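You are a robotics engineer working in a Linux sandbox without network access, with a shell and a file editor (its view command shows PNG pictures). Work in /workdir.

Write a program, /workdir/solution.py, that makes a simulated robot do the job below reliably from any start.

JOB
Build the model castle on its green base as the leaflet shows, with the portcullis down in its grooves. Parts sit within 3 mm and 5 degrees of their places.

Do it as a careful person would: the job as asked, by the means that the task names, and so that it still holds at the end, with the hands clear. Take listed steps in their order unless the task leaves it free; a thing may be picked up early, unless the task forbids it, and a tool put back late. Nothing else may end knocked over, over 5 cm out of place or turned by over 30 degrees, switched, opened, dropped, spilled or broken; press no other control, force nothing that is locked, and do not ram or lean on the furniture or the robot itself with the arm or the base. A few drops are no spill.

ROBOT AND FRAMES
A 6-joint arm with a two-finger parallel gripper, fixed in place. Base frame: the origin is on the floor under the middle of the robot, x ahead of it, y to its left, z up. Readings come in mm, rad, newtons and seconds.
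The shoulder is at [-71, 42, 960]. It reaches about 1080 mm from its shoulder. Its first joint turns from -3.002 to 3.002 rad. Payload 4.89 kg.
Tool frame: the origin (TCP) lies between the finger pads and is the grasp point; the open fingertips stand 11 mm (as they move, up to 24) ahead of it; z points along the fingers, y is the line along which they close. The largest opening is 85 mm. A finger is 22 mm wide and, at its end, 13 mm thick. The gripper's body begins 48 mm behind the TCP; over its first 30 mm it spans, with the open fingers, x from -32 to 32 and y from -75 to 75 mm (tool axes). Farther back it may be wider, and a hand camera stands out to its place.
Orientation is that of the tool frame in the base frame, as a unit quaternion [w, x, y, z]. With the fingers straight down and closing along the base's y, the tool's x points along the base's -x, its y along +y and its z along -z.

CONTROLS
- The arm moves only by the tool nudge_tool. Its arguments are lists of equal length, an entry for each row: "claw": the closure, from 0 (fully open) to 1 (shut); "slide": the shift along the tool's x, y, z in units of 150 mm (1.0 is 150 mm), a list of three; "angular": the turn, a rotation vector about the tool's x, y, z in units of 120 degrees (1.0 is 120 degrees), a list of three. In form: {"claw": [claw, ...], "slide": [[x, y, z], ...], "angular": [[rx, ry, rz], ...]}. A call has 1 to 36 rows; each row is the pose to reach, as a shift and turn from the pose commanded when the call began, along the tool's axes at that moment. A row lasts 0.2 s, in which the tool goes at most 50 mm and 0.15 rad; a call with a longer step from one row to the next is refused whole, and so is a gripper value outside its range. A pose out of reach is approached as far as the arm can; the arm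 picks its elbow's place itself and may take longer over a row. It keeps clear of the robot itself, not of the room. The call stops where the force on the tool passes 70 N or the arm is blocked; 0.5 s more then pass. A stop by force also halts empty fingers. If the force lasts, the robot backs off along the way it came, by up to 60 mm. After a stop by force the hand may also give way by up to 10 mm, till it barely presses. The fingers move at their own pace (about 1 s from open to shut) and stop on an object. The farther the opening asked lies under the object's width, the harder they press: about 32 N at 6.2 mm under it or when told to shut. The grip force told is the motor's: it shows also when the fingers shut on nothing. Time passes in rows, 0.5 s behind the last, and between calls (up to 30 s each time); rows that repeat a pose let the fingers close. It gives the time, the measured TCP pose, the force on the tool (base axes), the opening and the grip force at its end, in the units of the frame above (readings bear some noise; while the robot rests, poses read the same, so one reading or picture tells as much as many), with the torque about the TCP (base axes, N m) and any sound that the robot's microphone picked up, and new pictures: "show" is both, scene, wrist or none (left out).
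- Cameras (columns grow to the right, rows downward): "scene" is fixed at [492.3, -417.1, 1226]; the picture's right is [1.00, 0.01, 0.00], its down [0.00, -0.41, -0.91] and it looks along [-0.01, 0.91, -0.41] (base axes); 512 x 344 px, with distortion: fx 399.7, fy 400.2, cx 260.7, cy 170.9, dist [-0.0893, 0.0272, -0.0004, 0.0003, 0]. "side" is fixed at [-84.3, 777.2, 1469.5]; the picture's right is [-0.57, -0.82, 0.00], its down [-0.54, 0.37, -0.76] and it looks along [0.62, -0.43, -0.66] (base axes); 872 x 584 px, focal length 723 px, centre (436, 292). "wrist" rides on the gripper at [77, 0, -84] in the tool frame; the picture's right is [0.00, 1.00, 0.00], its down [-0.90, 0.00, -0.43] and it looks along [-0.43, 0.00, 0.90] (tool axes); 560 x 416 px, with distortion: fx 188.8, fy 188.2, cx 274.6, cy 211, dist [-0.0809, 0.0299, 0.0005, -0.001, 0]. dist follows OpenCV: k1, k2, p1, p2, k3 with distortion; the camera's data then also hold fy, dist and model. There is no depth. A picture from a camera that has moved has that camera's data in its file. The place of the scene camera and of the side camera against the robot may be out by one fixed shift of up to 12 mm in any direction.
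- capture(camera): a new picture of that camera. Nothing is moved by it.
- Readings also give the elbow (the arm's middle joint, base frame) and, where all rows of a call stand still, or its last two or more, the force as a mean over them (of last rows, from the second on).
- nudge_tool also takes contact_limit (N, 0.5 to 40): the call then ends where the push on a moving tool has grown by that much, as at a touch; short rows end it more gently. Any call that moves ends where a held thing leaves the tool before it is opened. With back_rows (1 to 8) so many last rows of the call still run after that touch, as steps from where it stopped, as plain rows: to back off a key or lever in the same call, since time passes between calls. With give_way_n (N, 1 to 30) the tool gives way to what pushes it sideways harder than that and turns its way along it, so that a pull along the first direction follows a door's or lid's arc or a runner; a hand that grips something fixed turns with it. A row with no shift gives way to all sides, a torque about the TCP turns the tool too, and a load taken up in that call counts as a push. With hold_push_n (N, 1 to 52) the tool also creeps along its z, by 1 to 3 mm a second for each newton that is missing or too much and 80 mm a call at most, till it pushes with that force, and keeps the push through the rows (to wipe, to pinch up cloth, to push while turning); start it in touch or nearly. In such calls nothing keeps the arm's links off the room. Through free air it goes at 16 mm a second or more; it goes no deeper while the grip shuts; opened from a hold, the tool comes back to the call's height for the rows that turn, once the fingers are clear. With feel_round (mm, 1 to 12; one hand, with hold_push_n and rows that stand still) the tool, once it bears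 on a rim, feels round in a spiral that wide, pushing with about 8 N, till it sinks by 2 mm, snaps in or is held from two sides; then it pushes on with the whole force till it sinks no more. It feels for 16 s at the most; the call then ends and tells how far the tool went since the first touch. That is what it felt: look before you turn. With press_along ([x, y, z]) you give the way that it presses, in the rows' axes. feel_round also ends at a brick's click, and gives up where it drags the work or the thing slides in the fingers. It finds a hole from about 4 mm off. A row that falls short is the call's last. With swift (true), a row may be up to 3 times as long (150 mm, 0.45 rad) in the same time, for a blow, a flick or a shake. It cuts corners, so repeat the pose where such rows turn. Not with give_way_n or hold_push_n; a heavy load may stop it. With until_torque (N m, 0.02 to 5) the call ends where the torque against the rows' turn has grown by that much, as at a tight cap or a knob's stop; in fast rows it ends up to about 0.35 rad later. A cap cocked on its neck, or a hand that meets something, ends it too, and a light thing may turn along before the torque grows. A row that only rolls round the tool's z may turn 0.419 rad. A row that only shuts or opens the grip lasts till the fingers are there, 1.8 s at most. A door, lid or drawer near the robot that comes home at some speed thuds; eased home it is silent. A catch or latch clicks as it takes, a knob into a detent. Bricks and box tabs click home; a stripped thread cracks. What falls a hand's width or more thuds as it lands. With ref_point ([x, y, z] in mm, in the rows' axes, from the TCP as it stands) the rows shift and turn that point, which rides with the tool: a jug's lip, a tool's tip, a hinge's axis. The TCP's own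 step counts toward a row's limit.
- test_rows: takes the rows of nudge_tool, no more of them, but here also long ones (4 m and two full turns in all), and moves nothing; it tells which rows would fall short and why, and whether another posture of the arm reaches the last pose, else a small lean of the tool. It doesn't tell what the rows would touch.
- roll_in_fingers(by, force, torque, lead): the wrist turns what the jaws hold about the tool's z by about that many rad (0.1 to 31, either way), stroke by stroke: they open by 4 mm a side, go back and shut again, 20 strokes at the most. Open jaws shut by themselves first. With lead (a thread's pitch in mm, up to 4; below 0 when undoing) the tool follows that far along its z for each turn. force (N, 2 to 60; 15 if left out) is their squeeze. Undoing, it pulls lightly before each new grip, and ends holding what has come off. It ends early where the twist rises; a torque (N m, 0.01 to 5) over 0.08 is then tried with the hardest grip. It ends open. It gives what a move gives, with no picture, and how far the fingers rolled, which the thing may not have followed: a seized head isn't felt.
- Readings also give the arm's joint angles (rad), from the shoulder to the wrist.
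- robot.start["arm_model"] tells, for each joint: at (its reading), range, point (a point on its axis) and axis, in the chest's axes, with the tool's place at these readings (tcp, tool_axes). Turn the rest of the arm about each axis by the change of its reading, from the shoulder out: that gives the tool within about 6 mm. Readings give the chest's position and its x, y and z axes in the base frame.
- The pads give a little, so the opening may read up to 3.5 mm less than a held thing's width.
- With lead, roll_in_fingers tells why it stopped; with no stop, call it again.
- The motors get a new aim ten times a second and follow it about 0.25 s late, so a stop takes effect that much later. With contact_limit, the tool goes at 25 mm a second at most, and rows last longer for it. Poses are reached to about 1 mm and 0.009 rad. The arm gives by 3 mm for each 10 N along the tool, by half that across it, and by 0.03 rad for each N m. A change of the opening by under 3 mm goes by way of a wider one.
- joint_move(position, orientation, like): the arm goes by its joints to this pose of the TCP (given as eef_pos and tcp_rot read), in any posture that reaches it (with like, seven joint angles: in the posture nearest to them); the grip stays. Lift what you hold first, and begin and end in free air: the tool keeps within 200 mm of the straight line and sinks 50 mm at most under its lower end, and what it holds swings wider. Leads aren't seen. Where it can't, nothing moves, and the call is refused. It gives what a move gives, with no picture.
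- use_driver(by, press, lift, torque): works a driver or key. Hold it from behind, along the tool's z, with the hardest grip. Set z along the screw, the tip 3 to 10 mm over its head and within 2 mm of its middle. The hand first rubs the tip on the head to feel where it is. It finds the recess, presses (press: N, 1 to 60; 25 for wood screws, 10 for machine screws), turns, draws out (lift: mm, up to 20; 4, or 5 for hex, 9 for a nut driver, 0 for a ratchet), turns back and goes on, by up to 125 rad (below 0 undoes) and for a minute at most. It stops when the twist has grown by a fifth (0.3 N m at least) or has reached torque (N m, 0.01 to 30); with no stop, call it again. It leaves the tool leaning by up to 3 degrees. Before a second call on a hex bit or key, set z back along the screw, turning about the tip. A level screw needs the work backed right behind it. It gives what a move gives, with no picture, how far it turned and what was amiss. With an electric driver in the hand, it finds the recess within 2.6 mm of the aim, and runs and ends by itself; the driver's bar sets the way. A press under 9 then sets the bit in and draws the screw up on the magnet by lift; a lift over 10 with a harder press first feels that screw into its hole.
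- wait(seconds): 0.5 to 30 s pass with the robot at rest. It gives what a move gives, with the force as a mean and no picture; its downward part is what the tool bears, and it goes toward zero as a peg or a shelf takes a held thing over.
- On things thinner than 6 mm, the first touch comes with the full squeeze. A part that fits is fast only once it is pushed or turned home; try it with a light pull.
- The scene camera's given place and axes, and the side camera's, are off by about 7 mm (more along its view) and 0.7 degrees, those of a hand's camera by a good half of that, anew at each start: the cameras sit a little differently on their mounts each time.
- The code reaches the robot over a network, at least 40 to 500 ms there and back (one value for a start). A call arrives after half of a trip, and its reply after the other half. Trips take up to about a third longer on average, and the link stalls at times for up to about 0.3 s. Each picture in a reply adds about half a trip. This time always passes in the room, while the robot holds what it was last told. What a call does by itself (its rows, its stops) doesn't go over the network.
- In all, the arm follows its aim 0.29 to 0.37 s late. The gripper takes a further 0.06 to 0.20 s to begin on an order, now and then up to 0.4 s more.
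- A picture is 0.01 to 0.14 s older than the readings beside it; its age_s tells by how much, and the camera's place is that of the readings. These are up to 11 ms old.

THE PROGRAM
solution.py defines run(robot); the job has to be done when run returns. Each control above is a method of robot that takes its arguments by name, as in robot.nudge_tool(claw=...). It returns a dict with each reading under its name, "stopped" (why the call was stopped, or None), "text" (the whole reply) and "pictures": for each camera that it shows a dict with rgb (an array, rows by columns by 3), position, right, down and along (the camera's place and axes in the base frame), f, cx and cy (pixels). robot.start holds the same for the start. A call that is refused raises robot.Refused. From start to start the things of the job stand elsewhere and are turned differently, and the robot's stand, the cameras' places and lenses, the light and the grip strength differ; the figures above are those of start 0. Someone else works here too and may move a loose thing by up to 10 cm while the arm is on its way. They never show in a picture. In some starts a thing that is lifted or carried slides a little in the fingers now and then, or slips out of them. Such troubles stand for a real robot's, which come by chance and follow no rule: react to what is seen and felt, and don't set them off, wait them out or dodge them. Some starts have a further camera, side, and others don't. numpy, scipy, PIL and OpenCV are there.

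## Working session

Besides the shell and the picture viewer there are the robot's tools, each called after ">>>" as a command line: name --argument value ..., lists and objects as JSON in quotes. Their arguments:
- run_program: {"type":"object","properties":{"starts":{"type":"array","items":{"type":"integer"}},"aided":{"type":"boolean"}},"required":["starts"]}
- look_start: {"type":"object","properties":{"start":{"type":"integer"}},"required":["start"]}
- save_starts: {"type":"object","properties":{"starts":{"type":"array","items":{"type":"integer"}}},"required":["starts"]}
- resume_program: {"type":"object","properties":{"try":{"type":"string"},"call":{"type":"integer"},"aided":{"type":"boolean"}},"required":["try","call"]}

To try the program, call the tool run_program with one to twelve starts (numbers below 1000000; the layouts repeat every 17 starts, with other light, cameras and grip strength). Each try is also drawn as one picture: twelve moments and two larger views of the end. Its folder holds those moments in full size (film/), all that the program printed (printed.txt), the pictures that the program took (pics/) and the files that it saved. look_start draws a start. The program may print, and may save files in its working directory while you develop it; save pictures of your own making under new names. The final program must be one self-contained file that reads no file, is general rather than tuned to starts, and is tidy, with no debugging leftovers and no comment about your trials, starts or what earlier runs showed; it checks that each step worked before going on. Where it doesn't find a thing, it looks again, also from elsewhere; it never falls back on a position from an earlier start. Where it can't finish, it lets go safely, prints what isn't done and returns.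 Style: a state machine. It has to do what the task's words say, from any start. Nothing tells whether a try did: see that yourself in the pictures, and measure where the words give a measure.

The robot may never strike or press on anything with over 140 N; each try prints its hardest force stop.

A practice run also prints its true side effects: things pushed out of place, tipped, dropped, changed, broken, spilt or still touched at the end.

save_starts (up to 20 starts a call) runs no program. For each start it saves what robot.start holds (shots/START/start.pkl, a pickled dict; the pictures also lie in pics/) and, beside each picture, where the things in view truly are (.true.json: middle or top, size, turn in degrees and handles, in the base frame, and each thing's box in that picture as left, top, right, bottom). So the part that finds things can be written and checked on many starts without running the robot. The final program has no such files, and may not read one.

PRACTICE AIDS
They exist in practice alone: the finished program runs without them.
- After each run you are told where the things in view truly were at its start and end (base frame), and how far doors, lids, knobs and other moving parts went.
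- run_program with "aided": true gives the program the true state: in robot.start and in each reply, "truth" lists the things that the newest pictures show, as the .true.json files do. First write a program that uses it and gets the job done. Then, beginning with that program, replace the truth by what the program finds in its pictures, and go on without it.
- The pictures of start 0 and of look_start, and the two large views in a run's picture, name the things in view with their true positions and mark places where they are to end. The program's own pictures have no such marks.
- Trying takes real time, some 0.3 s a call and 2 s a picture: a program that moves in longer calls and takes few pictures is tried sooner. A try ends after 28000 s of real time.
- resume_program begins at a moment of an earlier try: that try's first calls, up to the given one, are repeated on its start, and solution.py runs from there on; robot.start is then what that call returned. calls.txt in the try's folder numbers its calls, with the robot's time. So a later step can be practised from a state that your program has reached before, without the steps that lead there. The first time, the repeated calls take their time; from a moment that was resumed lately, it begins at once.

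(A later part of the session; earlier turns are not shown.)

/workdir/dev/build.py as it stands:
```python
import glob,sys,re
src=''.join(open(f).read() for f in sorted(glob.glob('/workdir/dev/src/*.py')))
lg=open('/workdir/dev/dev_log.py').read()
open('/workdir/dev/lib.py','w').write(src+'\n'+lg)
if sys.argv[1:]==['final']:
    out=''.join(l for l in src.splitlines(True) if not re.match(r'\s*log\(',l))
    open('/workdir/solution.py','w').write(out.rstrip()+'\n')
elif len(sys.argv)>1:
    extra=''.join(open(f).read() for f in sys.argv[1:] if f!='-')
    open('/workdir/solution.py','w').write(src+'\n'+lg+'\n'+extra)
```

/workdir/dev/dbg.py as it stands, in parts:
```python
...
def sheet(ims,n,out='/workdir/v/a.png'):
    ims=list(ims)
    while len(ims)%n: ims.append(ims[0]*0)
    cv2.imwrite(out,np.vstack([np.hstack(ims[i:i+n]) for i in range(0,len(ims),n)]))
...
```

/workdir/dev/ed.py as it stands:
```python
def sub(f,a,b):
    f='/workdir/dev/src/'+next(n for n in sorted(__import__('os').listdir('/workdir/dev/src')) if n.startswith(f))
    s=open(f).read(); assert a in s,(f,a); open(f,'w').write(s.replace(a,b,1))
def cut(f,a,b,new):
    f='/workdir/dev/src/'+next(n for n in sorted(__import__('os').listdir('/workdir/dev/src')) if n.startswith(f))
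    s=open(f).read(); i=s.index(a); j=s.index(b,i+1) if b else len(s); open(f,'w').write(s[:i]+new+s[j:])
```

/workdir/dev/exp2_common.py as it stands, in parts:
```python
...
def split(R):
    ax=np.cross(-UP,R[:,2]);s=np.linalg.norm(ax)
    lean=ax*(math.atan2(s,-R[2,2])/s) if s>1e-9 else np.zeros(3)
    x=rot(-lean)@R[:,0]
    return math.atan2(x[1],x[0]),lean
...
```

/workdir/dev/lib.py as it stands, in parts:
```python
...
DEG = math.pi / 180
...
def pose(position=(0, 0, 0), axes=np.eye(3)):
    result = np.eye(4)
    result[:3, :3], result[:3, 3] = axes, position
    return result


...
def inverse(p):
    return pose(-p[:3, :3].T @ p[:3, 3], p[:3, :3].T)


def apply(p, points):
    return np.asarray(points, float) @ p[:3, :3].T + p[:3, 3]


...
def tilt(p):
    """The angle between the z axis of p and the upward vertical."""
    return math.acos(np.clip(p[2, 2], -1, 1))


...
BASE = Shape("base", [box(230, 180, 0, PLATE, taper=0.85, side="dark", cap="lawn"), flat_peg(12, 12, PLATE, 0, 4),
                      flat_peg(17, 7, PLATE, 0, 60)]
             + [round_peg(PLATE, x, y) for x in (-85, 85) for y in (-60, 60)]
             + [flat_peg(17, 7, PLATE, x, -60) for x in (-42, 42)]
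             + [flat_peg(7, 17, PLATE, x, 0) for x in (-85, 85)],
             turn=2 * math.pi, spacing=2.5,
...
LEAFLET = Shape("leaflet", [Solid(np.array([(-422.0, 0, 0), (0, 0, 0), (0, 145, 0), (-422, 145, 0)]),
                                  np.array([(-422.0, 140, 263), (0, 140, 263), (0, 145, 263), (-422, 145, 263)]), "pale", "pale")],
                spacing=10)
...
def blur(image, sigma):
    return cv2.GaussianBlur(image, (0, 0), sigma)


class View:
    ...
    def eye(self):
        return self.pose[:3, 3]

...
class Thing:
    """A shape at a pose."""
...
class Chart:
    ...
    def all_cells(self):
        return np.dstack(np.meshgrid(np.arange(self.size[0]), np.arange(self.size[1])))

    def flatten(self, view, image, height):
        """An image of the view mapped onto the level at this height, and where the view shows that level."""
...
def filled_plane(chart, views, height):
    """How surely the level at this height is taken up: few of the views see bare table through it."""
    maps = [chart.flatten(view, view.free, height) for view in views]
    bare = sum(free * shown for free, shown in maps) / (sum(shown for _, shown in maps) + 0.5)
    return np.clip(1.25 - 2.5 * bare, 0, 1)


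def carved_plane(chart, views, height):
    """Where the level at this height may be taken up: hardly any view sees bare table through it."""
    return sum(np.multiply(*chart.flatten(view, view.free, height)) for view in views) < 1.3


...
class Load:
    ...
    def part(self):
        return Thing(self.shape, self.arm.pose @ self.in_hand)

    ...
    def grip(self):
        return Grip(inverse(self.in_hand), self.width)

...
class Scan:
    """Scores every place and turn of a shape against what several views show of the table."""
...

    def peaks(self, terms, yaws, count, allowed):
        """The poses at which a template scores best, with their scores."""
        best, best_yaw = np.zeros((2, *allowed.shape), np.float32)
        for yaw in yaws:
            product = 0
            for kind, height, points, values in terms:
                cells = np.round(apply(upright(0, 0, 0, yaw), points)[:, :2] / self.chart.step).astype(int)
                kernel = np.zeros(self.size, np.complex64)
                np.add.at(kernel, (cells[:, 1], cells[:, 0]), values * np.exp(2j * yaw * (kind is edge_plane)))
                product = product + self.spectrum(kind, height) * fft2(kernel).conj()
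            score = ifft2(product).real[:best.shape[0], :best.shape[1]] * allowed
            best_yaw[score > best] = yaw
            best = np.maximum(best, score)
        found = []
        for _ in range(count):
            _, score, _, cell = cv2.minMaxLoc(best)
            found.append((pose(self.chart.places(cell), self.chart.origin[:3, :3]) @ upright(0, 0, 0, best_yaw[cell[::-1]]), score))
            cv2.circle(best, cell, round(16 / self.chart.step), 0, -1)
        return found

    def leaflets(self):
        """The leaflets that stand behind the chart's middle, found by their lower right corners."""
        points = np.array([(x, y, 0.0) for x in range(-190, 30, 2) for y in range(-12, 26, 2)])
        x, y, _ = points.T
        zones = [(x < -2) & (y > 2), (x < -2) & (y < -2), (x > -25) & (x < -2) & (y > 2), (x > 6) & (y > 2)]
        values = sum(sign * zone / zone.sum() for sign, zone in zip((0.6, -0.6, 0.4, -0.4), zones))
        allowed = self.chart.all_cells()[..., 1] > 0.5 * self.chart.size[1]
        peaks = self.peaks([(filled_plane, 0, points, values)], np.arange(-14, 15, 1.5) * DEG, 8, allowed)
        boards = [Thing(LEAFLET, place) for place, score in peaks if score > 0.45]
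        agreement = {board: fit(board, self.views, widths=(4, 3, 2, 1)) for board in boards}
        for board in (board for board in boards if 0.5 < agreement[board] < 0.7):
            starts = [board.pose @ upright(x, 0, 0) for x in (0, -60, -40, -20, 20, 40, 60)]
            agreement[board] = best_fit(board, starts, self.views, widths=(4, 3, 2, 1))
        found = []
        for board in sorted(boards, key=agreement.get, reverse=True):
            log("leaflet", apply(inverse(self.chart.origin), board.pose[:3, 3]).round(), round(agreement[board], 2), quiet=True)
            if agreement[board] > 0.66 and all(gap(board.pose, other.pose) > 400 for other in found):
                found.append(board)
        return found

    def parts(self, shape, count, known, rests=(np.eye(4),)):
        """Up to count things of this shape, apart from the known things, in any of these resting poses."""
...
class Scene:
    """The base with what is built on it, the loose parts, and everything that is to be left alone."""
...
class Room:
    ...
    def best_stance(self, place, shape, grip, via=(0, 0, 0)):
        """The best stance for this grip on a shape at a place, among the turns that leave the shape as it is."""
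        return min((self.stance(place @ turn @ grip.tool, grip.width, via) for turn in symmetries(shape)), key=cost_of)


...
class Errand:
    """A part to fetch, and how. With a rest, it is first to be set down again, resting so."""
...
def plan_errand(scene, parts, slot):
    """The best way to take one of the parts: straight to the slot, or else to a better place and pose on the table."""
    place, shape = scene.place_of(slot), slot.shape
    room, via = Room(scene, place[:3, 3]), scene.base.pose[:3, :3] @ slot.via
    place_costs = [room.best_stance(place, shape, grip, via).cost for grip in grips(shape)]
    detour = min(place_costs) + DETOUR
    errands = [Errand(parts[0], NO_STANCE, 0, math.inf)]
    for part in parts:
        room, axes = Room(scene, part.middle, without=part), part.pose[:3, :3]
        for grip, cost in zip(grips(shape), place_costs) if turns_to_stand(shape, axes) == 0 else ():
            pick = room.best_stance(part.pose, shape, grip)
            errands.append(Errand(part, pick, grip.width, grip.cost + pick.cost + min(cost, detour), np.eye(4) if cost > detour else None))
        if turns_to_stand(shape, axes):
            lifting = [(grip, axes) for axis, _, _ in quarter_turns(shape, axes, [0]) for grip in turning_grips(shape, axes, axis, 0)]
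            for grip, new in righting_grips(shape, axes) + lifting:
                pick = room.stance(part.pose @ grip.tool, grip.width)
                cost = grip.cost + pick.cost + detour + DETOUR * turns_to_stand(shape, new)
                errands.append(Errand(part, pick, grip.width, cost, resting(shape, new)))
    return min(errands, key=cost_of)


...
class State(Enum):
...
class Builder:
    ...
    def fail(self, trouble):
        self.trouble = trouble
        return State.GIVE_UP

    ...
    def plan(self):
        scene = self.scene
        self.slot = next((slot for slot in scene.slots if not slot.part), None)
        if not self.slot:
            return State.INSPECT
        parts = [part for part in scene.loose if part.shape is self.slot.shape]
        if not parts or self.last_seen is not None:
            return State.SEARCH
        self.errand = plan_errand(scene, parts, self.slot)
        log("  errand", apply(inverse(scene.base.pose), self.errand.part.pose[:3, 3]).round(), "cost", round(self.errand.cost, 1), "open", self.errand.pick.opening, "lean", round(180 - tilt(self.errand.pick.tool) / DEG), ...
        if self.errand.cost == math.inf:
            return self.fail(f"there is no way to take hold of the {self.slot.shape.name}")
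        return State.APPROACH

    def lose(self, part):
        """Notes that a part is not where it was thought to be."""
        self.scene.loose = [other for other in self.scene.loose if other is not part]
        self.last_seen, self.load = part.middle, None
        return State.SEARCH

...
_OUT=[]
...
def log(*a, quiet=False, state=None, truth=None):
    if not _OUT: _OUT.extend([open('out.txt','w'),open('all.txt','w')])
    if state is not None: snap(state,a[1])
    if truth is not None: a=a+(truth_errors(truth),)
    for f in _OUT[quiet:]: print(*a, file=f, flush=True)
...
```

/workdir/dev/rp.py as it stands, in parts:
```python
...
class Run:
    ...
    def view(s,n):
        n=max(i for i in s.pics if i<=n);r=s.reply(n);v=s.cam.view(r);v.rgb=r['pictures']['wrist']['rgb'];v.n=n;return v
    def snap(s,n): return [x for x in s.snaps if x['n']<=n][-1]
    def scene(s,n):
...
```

```bash
cd /workdir/dev; cat > t46.py <<'EOF'
from rp import *
def survey(name):
    R=Run(name);n0=[x['n'] for x in R.snaps if x['state']=='SURVEY'][0];n1=[x['n'] for x in R.snaps if x['state']=='PLAN'][0]
    V=[R.view(i) for i in R.pics if n0<i<=n1];S=Scene(Thing(BASE,R.snap(n0)['base']));return R,V,S
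def paper(v):
    t=blur(v.tones,1.0)
    return np.clip((0.2-np.hypot(t[...,1]-0.02,0.7*(t[...,2]-0.05)))/0.08,0,1)
if __name__=='__main__':
  ims=[]
  for name in ('015_start11','011_start25','015_start13'):
    R,V,S=survey(name)
    ims.append(filled_plane(S.chart,V,0)[::-1])
    for h in (0,60):
        maps=[S.chart.flatten(v,paper(v),h) for v in V]
        ims.append((sum(p*s for p,s in maps)/(sum(s for _,s in maps)+.5))[::-1])
  sheet([cv2.cvtColor(np.uint8(i*255),cv2.COLOR_GRAY2BGR) for i in ims],3)
EOF
python3 t46.py
```

```text
(no output)
```

View /workdir/v/a.png

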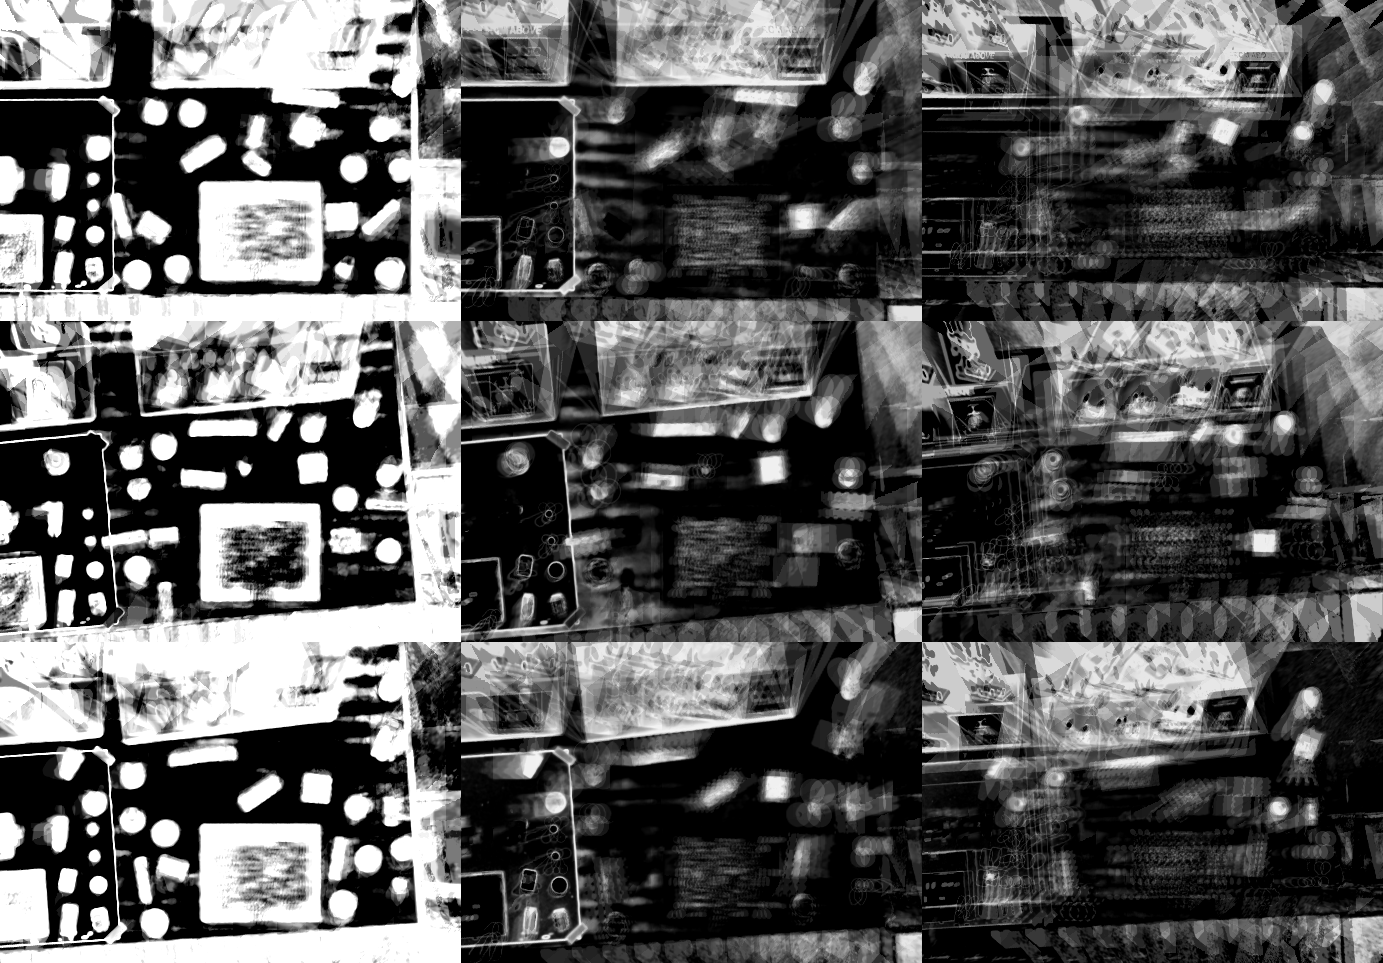

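```bash
cd /workdir/dev; cat > e41.py <<'EOF'
from ed import *
sub('35','def carved_plane(','''def paper_plane(chart, views, height):
    """How many of the views see something colourless, such as paper, through the level at this height."""
    tints = [blur(view.tones[..., 1:], 1.0) - np.float32([0.02, 0.05]) for view in views]
    maps = [chart.flatten(view, np.clip(2.5 - 12.5 * np.hypot(tint[..., 0], 0.7 * tint[..., 1]), 0, 1), height)
            for view, tint in zip(views, tints)]
    return sum(white * shown for white, shown in maps) / (sum(shown for _, shown in maps) + 0.5)


def carved_plane(''')
cut('55','    def leaflets(self):','        boards = ','''    def leaflets(self):
        """The leaflets that stand behind the chart's middle, found by the line and the two ends of their foot."""
        points = np.array([(x, y, 0.0) for x in range(-446, 25, 2) for y in range(-10, 13, 2)])
        x, y, _ = points.T
        beyond = abs(x + 211) - 211
        zones = [(beyond < 0) & (y > 0), (beyond < 0) & (y < 0), (beyond > -24) & (beyond < 0) & (y > 0), (beyond > 2) & (y > 0)]
        values = sum(sign * zone / zone.sum() for sign, zone in zip((0.3, -0.3, 0.2, -0.2), zones))
        allowed = self.chart.all_cells()[..., 1] > 0.5 * self.chart.size[1]
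        peaks = self.peaks([(kind, 0, points, values) for kind in (filled_plane, paper_plane)], np.arange(-14, 15) * DEG, 14, allowed, 40)
''')
sub('55','if score > 0.45]','if score > 0.15]')
sub('55','def peaks(self, terms, yaws, count, allowed):','def peaks(self, terms, yaws, count, allowed, apart=16):')
sub('55','round(16 / self.chart.step)','round(apart / self.chart.step)')
sub('55','''        boards = [Thing''','''        log([(apply(inverse(self.chart.origin), p[:3, 3])[:2].round().tolist(), round(s, 2)) for p, s in peaks], quiet=True)
        boards = [Thing''')
EOF
python3 e41.py; python3 build.py; cat > t47.py <<'EOF'
from t46 import *
for name in sys.argv[1:]:
    R,V,S=survey(name); t0=time.time()
    f=open('/tmp/l.txt','w'); lib._OUT[:]=[open('/tmp/o.txt','w'),f]
    L=Scan(S.chart,V).leaflets(); txt=open('/tmp/l.txt').read().splitlines()
    print(name,round(time.time()-t0,1),[apply(inverse(S.base.pose),b.pose[:3,3])[:2].round().tolist() for b in L]); print('  ',txt[0][:260]); print('  ',' | '.join(' '.join(l.split()[1:]) for l in txt[1:8]))
EOF
python3 t47.py 015_start11 011_start25 015_start13 011_start4 012_start33 011_start9
```

```text
015_start11 11.7 [[-305.0, 290.0], [211.0, 291.0]]
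   [([732.0, 472.0], 0.61), ([420.0, 466.0], 0.52), ([206.0, 466.0], 0.45), ([826.0, 464.0], 0.42), ([486.0, 466.0], 0.38), ([674.0, 424.0], 0.38), ([528.0, 466.0], 0.37), ([724.0, 414.0], 0.36), ([568.0, 470.0], 0.34), ([692.0, 466.0], 0.33), ([424.0, 582.0], 0.
   [215. 470. 0.] 0.81 | [731. 471. 0.] 0.78 | [731. 471. 0.] 0.78 | [418. 470. 0.] 0.62 | [418. 470. 0.] 0.62 | [595. 471. 0.] 0.62 | [418. 470. 0.] 0.61
011_start25 9.8 [[-332.0, 264.0], [183.0, 311.0]]
   [([702.0, 490.0], 0.54), ([420.0, 458.0], 0.44), ([760.0, 490.0], 0.44), ([738.0, 430.0], 0.41), ([512.0, 420.0], 0.39), ([562.0, 410.0], 0.37), ([638.0, 400.0], 0.37), ([590.0, 472.0], 0.36), ([460.0, 460.0], 0.35), ([654.0, 438.0], 0.35), ([124.0, 428.0], 0.
   [188. 444. 0.] 0.82 | [703. 491. 0.] 0.8 | [703. 492. 0.] 0.79 | [703. 492. 0.] 0.79 | [393. 462. 0.] 0.62 | [609. 483. 0.] 0.61 | [420. 465. 0.] 0.49
015_start13 9.6 [[149.0, 309.0], [-318.0, 274.0]]
   [([668.0, 486.0], 0.69), ([422.0, 448.0], 0.51), ([708.0, 490.0], 0.38), ([628.0, 478.0], 0.37), ([148.0, 370.0], 0.35), ([208.0, 458.0], 0.35), ([538.0, 476.0], 0.34), ([472.0, 406.0], 0.34), ([478.0, 456.0], 0.34), ([160.0, 442.0], 0.33), ([408.0, 394.0], 0.
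   [669. 489. 0.] 0.83 | [669. 489. 0.] 0.83 | [669. 489. 0.] 0.83 | [202. 454. 0.] 0.79 | [202. 454. 0.] 0.79 | [535. 474. 0.] 0.59 | [750. 499. 0.] 0.58
011_start4 12.4 [[120.0, 304.0]]
   [([642.0, 482.0], 0.6), ([424.0, 480.0], 0.47), ([584.0, 478.0], 0.4), ([576.0, 402.0], 0.38), ([644.0, 396.0], 0.36), ([920.0, 452.0], 0.36), ([750.0, 368.0], 0.36), ([440.0, 414.0], 0.35), ([194.0, 428.0], 0.35), ([682.0, 478.0], 0.35), ([646.0, 324.0], 0.34
   [640. 484. 0.] 0.82 | [640. 484. 0.] 0.82 | [640. 484. 0.] 0.82 | [430. 486. 0.] 0.63 | [430. 486. 0.] 0.63 | [485. 484. 0.] 0.61 | [168. 446. 0.] 0.61
012_start33 11.7 [[-311.0, 293.0], [205.0, 309.0]]
   [([724.0, 486.0], 0.72), ([420.0, 476.0], 0.54), ([796.0, 484.0], 0.42), ([684.0, 480.0], 0.42), ([174.0, 470.0], 0.39), ([520.0, 388.0], 0.39), ([476.0, 478.0], 0.38), ([920.0, 492.0], 0.38), ([574.0, 388.0], 0.37), ([600.0, 478.0], 0.37), ([542.0, 480.0], 0.
   [209. 473. 0.] 0.82 | [209. 473. 0.] 0.82 | [725. 489. 0.] 0.81 | [725. 489. 0.] 0.81 | [725. 489. 0.] 0.81 | [210. 443. 0.] 0.64 | [516. 482. 0.] 0.62
011_start9 5.7 [[-276.0, 313.0], [239.0, 289.0]]
   [([758.0, 464.0], 0.68), ([422.0, 486.0], 0.51), ([248.0, 490.0], 0.42), ([744.0, 386.0], 0.42), ([664.0, 426.0], 0.4), ([600.0, 436.0], 0.36), ([798.0, 466.0], 0.35), ([256.0, 450.0], 0.35), ([516.0, 476.0], 0.35), ([656.0, 386.0], 0.34), ([718.0, 466.0], 0.3
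   [244. 493. 0.] 0.81 | [759. 469. 0.] 0.8 | [759. 469. 0.] 0.8 | [237. 465. 0.] 0.62 | [448. 484. 0.] 0.6 | [503. 482. 0.] 0.59 | [717. 471. 0.] 0.5
```

```bash
cd /workdir/dev; cat > e42.py <<'EOF'
from ed import *
cut('55','    def leaflets(self):','        agreement = {board','''    def leaflets(self):
        """The leaflets that stand behind the chart's middle, found by the whole line of their foot or by its right end."""
        boards, allowed = [], self.chart.all_cells()[..., 1] > 0.5 * self.chart.size[1]
        for length, count in ((446, 3), (190, 8)):
            points = np.array([(x, y, 0.0) for x in range(-length, 25, 2) for y in range(-10, 13, 2)])
            beyond, y = abs(points[:, 0] + 211) - 211, points[:, 1]
            zones = [(beyond < 0) & (y > 0), (beyond < 0) & (y < 0), (abs(beyond + 12) < 12) & (y > 0), (beyond > 2) & (y > 0)]
            values = sum(sign * zone / zone.sum() for sign, zone in zip((0.3, -0.3, 0.2, -0.2), zones))
            terms = [(kind, 0, points, values) for kind in (filled_plane, paper_plane)]
            boards += [Thing(LEAFLET, place) for place, _ in self.peaks(terms, np.arange(-14, 15) * DEG, count, allowed, 40)]
''')
sub('55','agreement[board] > 0.66 and','agreement[board] > 0.69 and')
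EOF
python3 e42.py; python3 build.py; sed -i "s/print('  ',txt\[0\]\[:260\]); //; s/txt\[1:8\]/txt[:9]/" t47.py; (python3 t47.py 011_start0 015_start18 012_start19 012_start3 011_start4 011_start5 013_start23 015_start7 011_start25 > /tmp/a.txt &  python3 t47.py 015_start8 011_start9 014_start10 015_start11 015_start12 015_start13 015_start31 012_start33 012_start29 > /tmp/b.txt; wait); cat /tmp/a.txt /tmp/b.txt
```

```text
011_start0 6.2 [[-305.0, 290.0], [206.0, 286.0]]
   [215. 470. 0.] 0.82 | [726. 466. 0.] 0.8 | [726. 466. 0.] 0.8 | [726. 466. 0.] 0.8 | [204. 441. 0.] 0.63 | [413. 460. 0.] 0.57 | [569. 424. 0.] 0.43 | [794. 449. 0.] 0.43 | [340. 368. 0.] 0.37
015_start18 9.4 [[212.0, 298.0], [-304.0, 296.0]]
   [732. 478. 0.] 0.81 | [732. 478. 0.] 0.81 | [732. 478. 0.] 0.81 | [732. 478. 0.] 0.81 | [216. 476. 0.] 0.8 | [311. 475. 0.] 0.69 | [213. 447. 0.] 0.67 | [841. 480. 0.] 0.62 | [422. 476. 0.] 0.6
012_start19 6.5 [[208.0, 303.0], [-308.0, 316.0]]
   [728. 483. 0.] 0.8 | [728. 483. 0.] 0.8 | [212. 496. 0.] 0.79 | [306. 493. 0.] 0.67 | [208. 466. 0.] 0.67 | [415. 491. 0.] 0.6 | [624. 440. 0.] 0.49 | [686. 425. 0.] 0.45 | [691. 422. 0.] 0.43
012_start3 7.7 [[191.0, 316.0], [-325.0, 285.0]]
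   [711. 496. 0.] 0.81 | [711. 496. 0.] 0.81 | [711. 496. 0.] 0.81 | [711. 496. 0.] 0.81 | [195. 465. 0.] 0.8 | [616. 491. 0.] 0.64 | [397. 477. 0.] 0.63 | [455. 481. 0.] 0.62 | [641. 493. 0.] 0.5
011_start4 5.1 [[120.0, 304.0], [-344.0, 295.0]]
   [640. 484. 0.] 0.82 | [640. 484. 0.] 0.82 | [640. 484. 0.] 0.82 | [176. 475. 0.] 0.81 | [430. 486. 0.] 0.63 | [168. 446. 0.] 0.61 | [448. 424. 0.] 0.44 | [451. 354. 0.] 0.43 | [561. 381. 0.] 0.42
011_start5 4.7 [[-305.0, 290.0], [211.0, 290.0]]
   [215. 470. 0.] 0.82 | [731. 470. 0.] 0.81 | [731. 470. 0.] 0.8 | [421. 470. 0.] 0.59 | [508. 409. 0.] 0.48 | [796. 347. 0.] 0.46 | [796. 347. 0.] 0.46 | [619. 370. 0.] 0.44 | [798. 455. 0.] 0.41
013_start23 7.7 [[249.0, 284.0], [-265.0, 333.0]]
   [769. 464. 0.] 0.82 | [769. 464. 0.] 0.82 | [255. 513. 0.] 0.81 | [558. 484. 0.] 0.62 | [457. 494. 0.] 0.61 | [515. 488. 0.] 0.6 | [755. 397. 0.] 0.45 | [748. 408. 0.] 0.45 | [512. 410. 0.] 0.39
015_start7 10.9 [[211.0, 290.0], [-305.0, 290.0]]
   [731. 470. 0.] 0.82 | [731. 470. 0.] 0.82 | [731. 470. 0.] 0.82 | [215. 470. 0.] 0.81 | [520. 470. 0.] 0.61 | [418. 470. 0.] 0.61 | [205. 441. 0.] 0.6 | [928. 610. 0.] 0.4 | [778. 410. 0.] 0.4
011_start25 6.3 [[-332.0, 264.0], [183.0, 311.0]]
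   [188. 444. 0.] 0.82 | [188. 444. 0.] 0.82 | [703. 491. 0.] 0.8 | [703. 491. 0.] 0.8 | [703. 492. 0.] 0.79 | [703. 492. 0.] 0.79 | [420. 465. 0.] 0.49 | [566. 410. 0.] 0.48 | [506. 414. 0.] 0.43
015_start8 7.1 [[-332.0, 265.0], [183.0, 311.0]]
   [188. 445. 0.] 0.8 | [188. 445. 0.] 0.8 | [703. 491. 0.] 0.79 | [703. 491. 0.] 0.79 | [703. 491. 0.] 0.79 | [703. 491. 0.] 0.79 | [393. 463. 0.] 0.61 | [509. 412. 0.] 0.48 | [565. 410. 0.] 0.47
011_start9 5.2 [[-276.0, 313.0], [239.0, 289.0]]
   [244. 493. 0.] 0.81 | [244. 493. 0.] 0.81 | [759. 469. 0.] 0.8 | [759. 469. 0.] 0.8 | [237. 465. 0.] 0.62 | [448. 484. 0.] 0.6 | [381. 417. 0.] 0.47 | [601. 432. 0.] 0.41 | [678. 430. 0.] 0.41
014_start10 9.1 [[211.0, 289.0], [-305.0, 290.0]]
   [731. 469. 0.] 0.84 | [731. 469. 0.] 0.84 | [731. 469. 0.] 0.84 | [731. 469. 0.] 0.84 | [215. 470. 0.] 0.83 | [476. 470. 0.] 0.63 | [418. 470. 0.] 0.63 | [203. 440. 0.] 0.61 | [567. 390. 0.] 0.45
015_start11 8.9 [[-305.0, 290.0], [211.0, 291.0]]
   [215. 470. 0.] 0.81 | [215. 470. 0.] 0.81 | [731. 471. 0.] 0.78 | [211. 442. 0.] 0.69 | [418. 470. 0.] 0.61 | [519. 470. 0.] 0.61 | [561. 471. 0.] 0.61 | [840. 471. 0.] 0.59 | [328. 407. 0.] 0.45
015_start12 5.5 [[223.0, 290.0], [-294.0, 289.0]]
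   [743. 470. 0.] 0.81 | [743. 470. 0.] 0.81 | [743. 470. 0.] 0.81 | [743. 470. 0.] 0.81 | [226. 469. 0.] 0.8 | [226. 469. 0.] 0.8 | [418. 469. 0.] 0.49 | [477. 395. 0.] 0.47 | [594. 400. 0.] 0.42
015_start13 9.1 [[149.0, 309.0], [-318.0, 274.0]]
   [669. 489. 0.] 0.83 | [669. 489. 0.] 0.83 | [669. 489. 0.] 0.83 | [669. 489. 0.] 0.83 | [202. 454. 0.] 0.79 | [202. 454. 0.] 0.79 | [534. 474. 0.] 0.6 | [427. 458. 0.] 0.49 | [470. 407. 0.] 0.42
015_start31 8.6 [[225.0, 276.0], [-294.0, 289.0]]
   [745. 456. 0.] 0.81 | [745. 456. 0.] 0.81 | [226. 469. 0.] 0.81 | [226. 469. 0.] 0.81 | [221. 440. 0.] 0.66 | [432. 466. 0.] 0.58 | [533. 395. 0.] 0.49 | [643. 380. 0.] 0.45 | [642. 388. 0.] 0.43
012_start33 8.7 [[-311.0, 293.0], [205.0, 309.0]]
   [209. 473. 0.] 0.82 | [725. 489. 0.] 0.81 | [725. 489. 0.] 0.81 | [725. 489. 0.] 0.81 | [210. 444. 0.] 0.63 | [415. 479. 0.] 0.6 | [512. 383. 0.] 0.47 | [575. 397. 0.] 0.42 | [795. 446. 0.] 0.38
012_start29 6.9 [[223.0, 290.0], [-293.0, 291.0]]
   [743. 470. 0.] 0.82 | [743. 470. 0.] 0.82 | [743. 470. 0.] 0.82 | [227. 471. 0.] 0.79 | [227. 471. 0.] 0.79 | [227. 471. 0.] 0.79 | [432. 470. 0.] 0.61 | [474. 397. 0.] 0.5 | [592. 398. 0.] 0.43
```

```bash
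cd /workdir/runs; for d in 01[0-5]*; do [ -f $d/out.txt ] && awk -v d=$d '/^\[/{cur=$0} /SLID|dropped/{print d, cur, "|", $0}' $d/out.txt; done | cut -c1-190; ls -d 01* | wc -l
```

```text
011_start10 [126] 253s CARRY tall drum |   SLID
011_start10 [128] 258s SEAT tall drum |   SLID
011_start10 [173] 332s SEAT long wall |   SLID
011_start25 [201] 360s CARRY long wall |   SLID
011_start25 [244] 422s SEAT short wall |   SLID
011_start3 [235] 435s CARRY gate pier |   dropped time: 440.2
011_start5 [40] 119s CARRY keep |   dropped time: 124.4
011_start5 [295] 544s SEAT gate pier |   SLID
011_start5 [933] 1446s CARRY lintel |   SLID
011_start5 [954] 1477s CARRY lintel |   SLID
011_start5 [955] 1478s SEAT lintel |   SLID
011_start5 [975] 1504s SEAT lintel |   SLID
011_start9 [165] 364s CARRY long wall |   SLID
011_start9 [167] 369s SEAT long wall |   SLID
012_start13 [244] 554s SEAT gate pier |   SLID 0.82 [ 5.2  0.1 -3.1] [ 0.3  2.3 -0.1] 22.7
012_start18 [85] 256s CARRY tall drum |   dropped tall drum [-10.  31.  43.]
012_start19 [253] 590s SEAT gate pier |   SLID 0.76 [ 5.5 -0.1 -1.8] [ 0.1  3.4 -0.4] 39.2
012_start24 [509] 1060s SEAT cone roof |   SLID 0.88 [ 0.5 -0.  -1.7] [ 0.1 -2.7  0.1] 22.5
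012_start24 [513] 1065s SET_DOWN cone roof |   SLID 0.90 [ 0.2  0.  -1.2] [ 0.  -2.1  0. ] 22.5
012_start25 [86] 204s LIFT tall drum |   SLID 0.82 [ 0.   0.2 19.9] [-0.3 -0.1  0. ] 34.6
012_start25 [336] 716s LIFT lintel |   SLID 0.76 [-0.1 -0.1 19.2] [ 0.4 -1.2  0.3] 34.8
012_start25 [363] 772s SET_DOWN lintel |   SLID 0.88 [-1.6 -0.1  3.6] [ 0.  -0.1 -0.1] 35.2
012_start25 [396] 856s SET_DOWN lintel |   SLID 0.68 [-0.7  0.2 -0.4] [ 0.2 -1.1 -0.2] 34.6
012_start25 [420] 912s SET_DOWN lintel |   SLID 0.88 [-1.1 -0.1  3.4] [-0.  -1.2 -0.1] 35.0
012_start29 [449] 1114s CARRY cone roof |   SLID 0.91 [ 0.8  0.1 -1.8] [-0.2 -2.1 -0. ] 31.2
012_start29 [451] 1124s SET_DOWN cone roof |   SLID 0.91 [ 0.9  0.1 -1.8] [-0.2 -2.  -0.1] 31.9
012_start3 [177] 412s CARRY short wall |   SLID 0.75 [-0.3 -0.3  5.2] [ 0.6 -0.9  0. ] 25.3
012_start3 [179] 431s SET_DOWN short wall |   SLID 0.82 [-0.4 -0.1  5.2] [ 0.2 -1.   0.1] 25.0
012_start3 [276] 646s SEAT gate pier |   SLID 0.86 [-0.4 -0.   0.3] [0.1 0.  0.2] 25.3
012_start3 [501] 1104s CARRY cone roof |   SLID 0.91 [ 1.4  0.1 -2.7] [-0.3 -2.4 -0.1] 24.8
012_start3 [503] 1117s SET_DOWN cone roof |   SLID 0.92 [ 1.8  0.1 -3.2] [-0.3 -2.9 -0.1] 24.5
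012_start3 [548] 1217s CARRY cone roof |   SLID 0.91 [ 1.4  0.1 -2.6] [-0.1 -2.2 -0. ] 24.7
012_start3 [550] 1237s SET_DOWN cone roof |   SLID 0.91 [ 1.7  0.  -3.2] [-0.1 -2.7 -0.1] 24.6
012_start31 [233] 526s CARRY gate pier |   SLID 0.88 [ 0.  -0.5  0.2] [-0.  -0.5 -0.6] 32.9
012_start31 [235] 542s SET_DOWN gate pier |   SLID 0.85 [-1.2 -0.1  1. ] [-0.  -1.1  0.4] 32.7
012_start31 [255] 600s LIFT gate pier |   SLID 0.86 [-1.   0.1  3.3] [-0.  -0.9 -0.1] 32.4
012_start31 [278] 651s CARRY gate pier |   SLID 0.78 [-2.9 -0.6  9. ] [-1.2 -4.4  3.4] 32.3
012_start31 [281] 667s SET_DOWN gate pier |   SLID 0.88 [-5.9  0.4 16.7] [-0.4 -8.5  0.4] 32.7
012_start31 [331] 782s CARRY gate pier |   SLID 0.85 [-0.8  0.   3.1] [-0.1 -1.2 -0.4] 32.6
012_start31 [334] 798s SET_DOWN gate pier |   SLID 0.87 [-1.   0.2  3.4] [-0.2 -0.8 -0.2] 32.7
012_start31 [445] 1046s CARRY battlement |   SLID 0.74 [-0.2  0.1 -7.3] [ 0.   1.1 -0.4] 31.3
012_start33 [87] 214s LIFT tall drum |   SLID 0.86 [-0.3 -0.4 19.8] [ 0.5 -0.3 -0.1] 28.1
012_start33 [432] 939s CARRY short drum |   SLID 0.80 [0.8 0.1 1.5] [-0.6  0.5  0.5] 28.7
012_start33 [434] 956s SET_DOWN short drum |   SLID 0.81 [0.6 0.2 1.7] [-0.5  0.   0.3] 28.4
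014_start25 [45] 125s SET_DOWN long wall |   SLID 0.49 [-12.7   0.1  -6.3] [  0.5 -10.4  -1.1] 34.3 like 0.11 0.10
015_start18 [275] 695s CARRY gate pier |   SLID 0.73 [-2.3 -0.   5.5] [-0.1 -2.4  0.7] 24.6 like 0.17 0.45
015_start25 [71] 168s LIFT tall drum |   SLID 0.47 [ 0.7  0.1 15.6] [-0.2 -0.  -0. ] 35.0 like 0.03 0.12
34
```

```bash
cd /workdir/dev; cat > e43.py <<'EOF'
from ed import *
sub('55','agreement[board] > 0.69 and','agreement[board] > 0.68 and')
sub('70','''        if self.errand.cost == math.inf:
            return self.fail(f"there is no way to take hold of the {self.slot.shape.name}")
        return State.APPROACH
''','''        if self.errand.cost < math.inf:
            return State.APPROACH
        if self.visits[State.SEARCH, self.slot] < 3:
            return self.lose(parts[0])
        return self.fail(f"there is no way to take hold of the {self.slot.shape.name}")
''')
EOF
python3 e43.py; python3 build.py -; cat > t48.py <<'EOF'
from rp import *
import time
# replan every errand and way of a recorded run with the new planner, and compare
for name in sys.argv[1:]:
    R=Run(name); out=[]
    for x in R.snaps:
        if x['state']!='APPROACH': continue
        S=R.scene(x['n']); parts=[t for t in S.loose if t.shape is S.slot.shape]
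        t0=time.time(); e=plan_errand(S,parts,S.slot)
        out.append(f"{S.slot.shape.name[:5]} {e.cost:.0f}/{180-tilt(e.pick.tool)/DEG:.0f}{'D' if e.rest is not None else ''}"+('' if np.allclose(e.pick.tool,x['pick'],atol=.5) else '*')+f" {time.time()-t0:.0f}s")
    print(name,'; '.join(out))
EOF
(python3 t48.py 015_start13 > /tmp/a.txt & python3 t48.py 015_start12 > /tmp/b.txt; wait); cat /tmp/a.txt /tmp/b.txt
```

```text
015_start13 keep 5/0 2s; tall  5/0 10s; tall  5/0 7s; tall  5/0 5s; tall  5/0 3s; long  9/0 3s; short 7/0 2s; short 8/0 2s; gate  10/0 3s; gate  10/0 2s; portc 10/0 1s; linte 6/0 1s; battl 5/0 1s; battl 5/0 1s; short 5/0 3s; short 5/0 2s; cone  5/0 1s; cone  5/0 1s; keep  5/0 0s; turre 6/0 2s
015_start12 keep 6/0 1s; tall  5/0 8s; tall  5/0 6s; tall  6/8 4s; tall  7/16 3s; long  9/0 3s; short 6/0 4s; short 8/0 3s; gate  6/8 3s; gate  8/16 2s; portc 10/0 1s; linte 7/0 1s; battl 6/0 1s; battl 5/0 1s; short 5/0 3s; short 5/0 2s; cone  5/0 1s; cone  6/8 1s; keep  5/0 1s; turre 6/0 3s
```

```bash
cd /workdir/dev; cat > e44.py <<'EOF'
from ed import *
sub('65','''                break
    return found
''','''                break
    return sorted(found, key=cost_of)
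''')
sub('65','''            pick = room.best_stance(part.pose, shape, grip)
            errands.append(Errand(part, pick, grip.width, grip.cost + pick.cost + min(cost, detour), np.eye(4) if cost > detour else None))
''','''            rest, cost = np.eye(4) if cost > detour else None, grip.cost + min(cost, detour)
            if cost < min(map(cost_of, errands)):
                pick = room.best_stance(part.pose, shape, grip)
                errands.append(Errand(part, pick, grip.width, cost + pick.cost, rest))
''')
EOF
python3 e44.py; python3 build.py -; python3 t48.py 015_start12
```

```text
015_start12 keep 6/0 1s; tall  5/0 3s; tall  5/0 2s; tall  6/8 2s; tall  7/16 1s; long  9/0 1s; short 6/0 1s; short 8/0 1s; gate  6/8 1s; gate  8/16 1s; portc 10/0 1s; linte 7/0 1s; battl 6/0 1s; battl 5/0 0s; short 5/0 2s; short 5/0 1s; cone  5/0 1s; cone  6/8 1s; keep  5/0 0s; turre 6/0 2s
```

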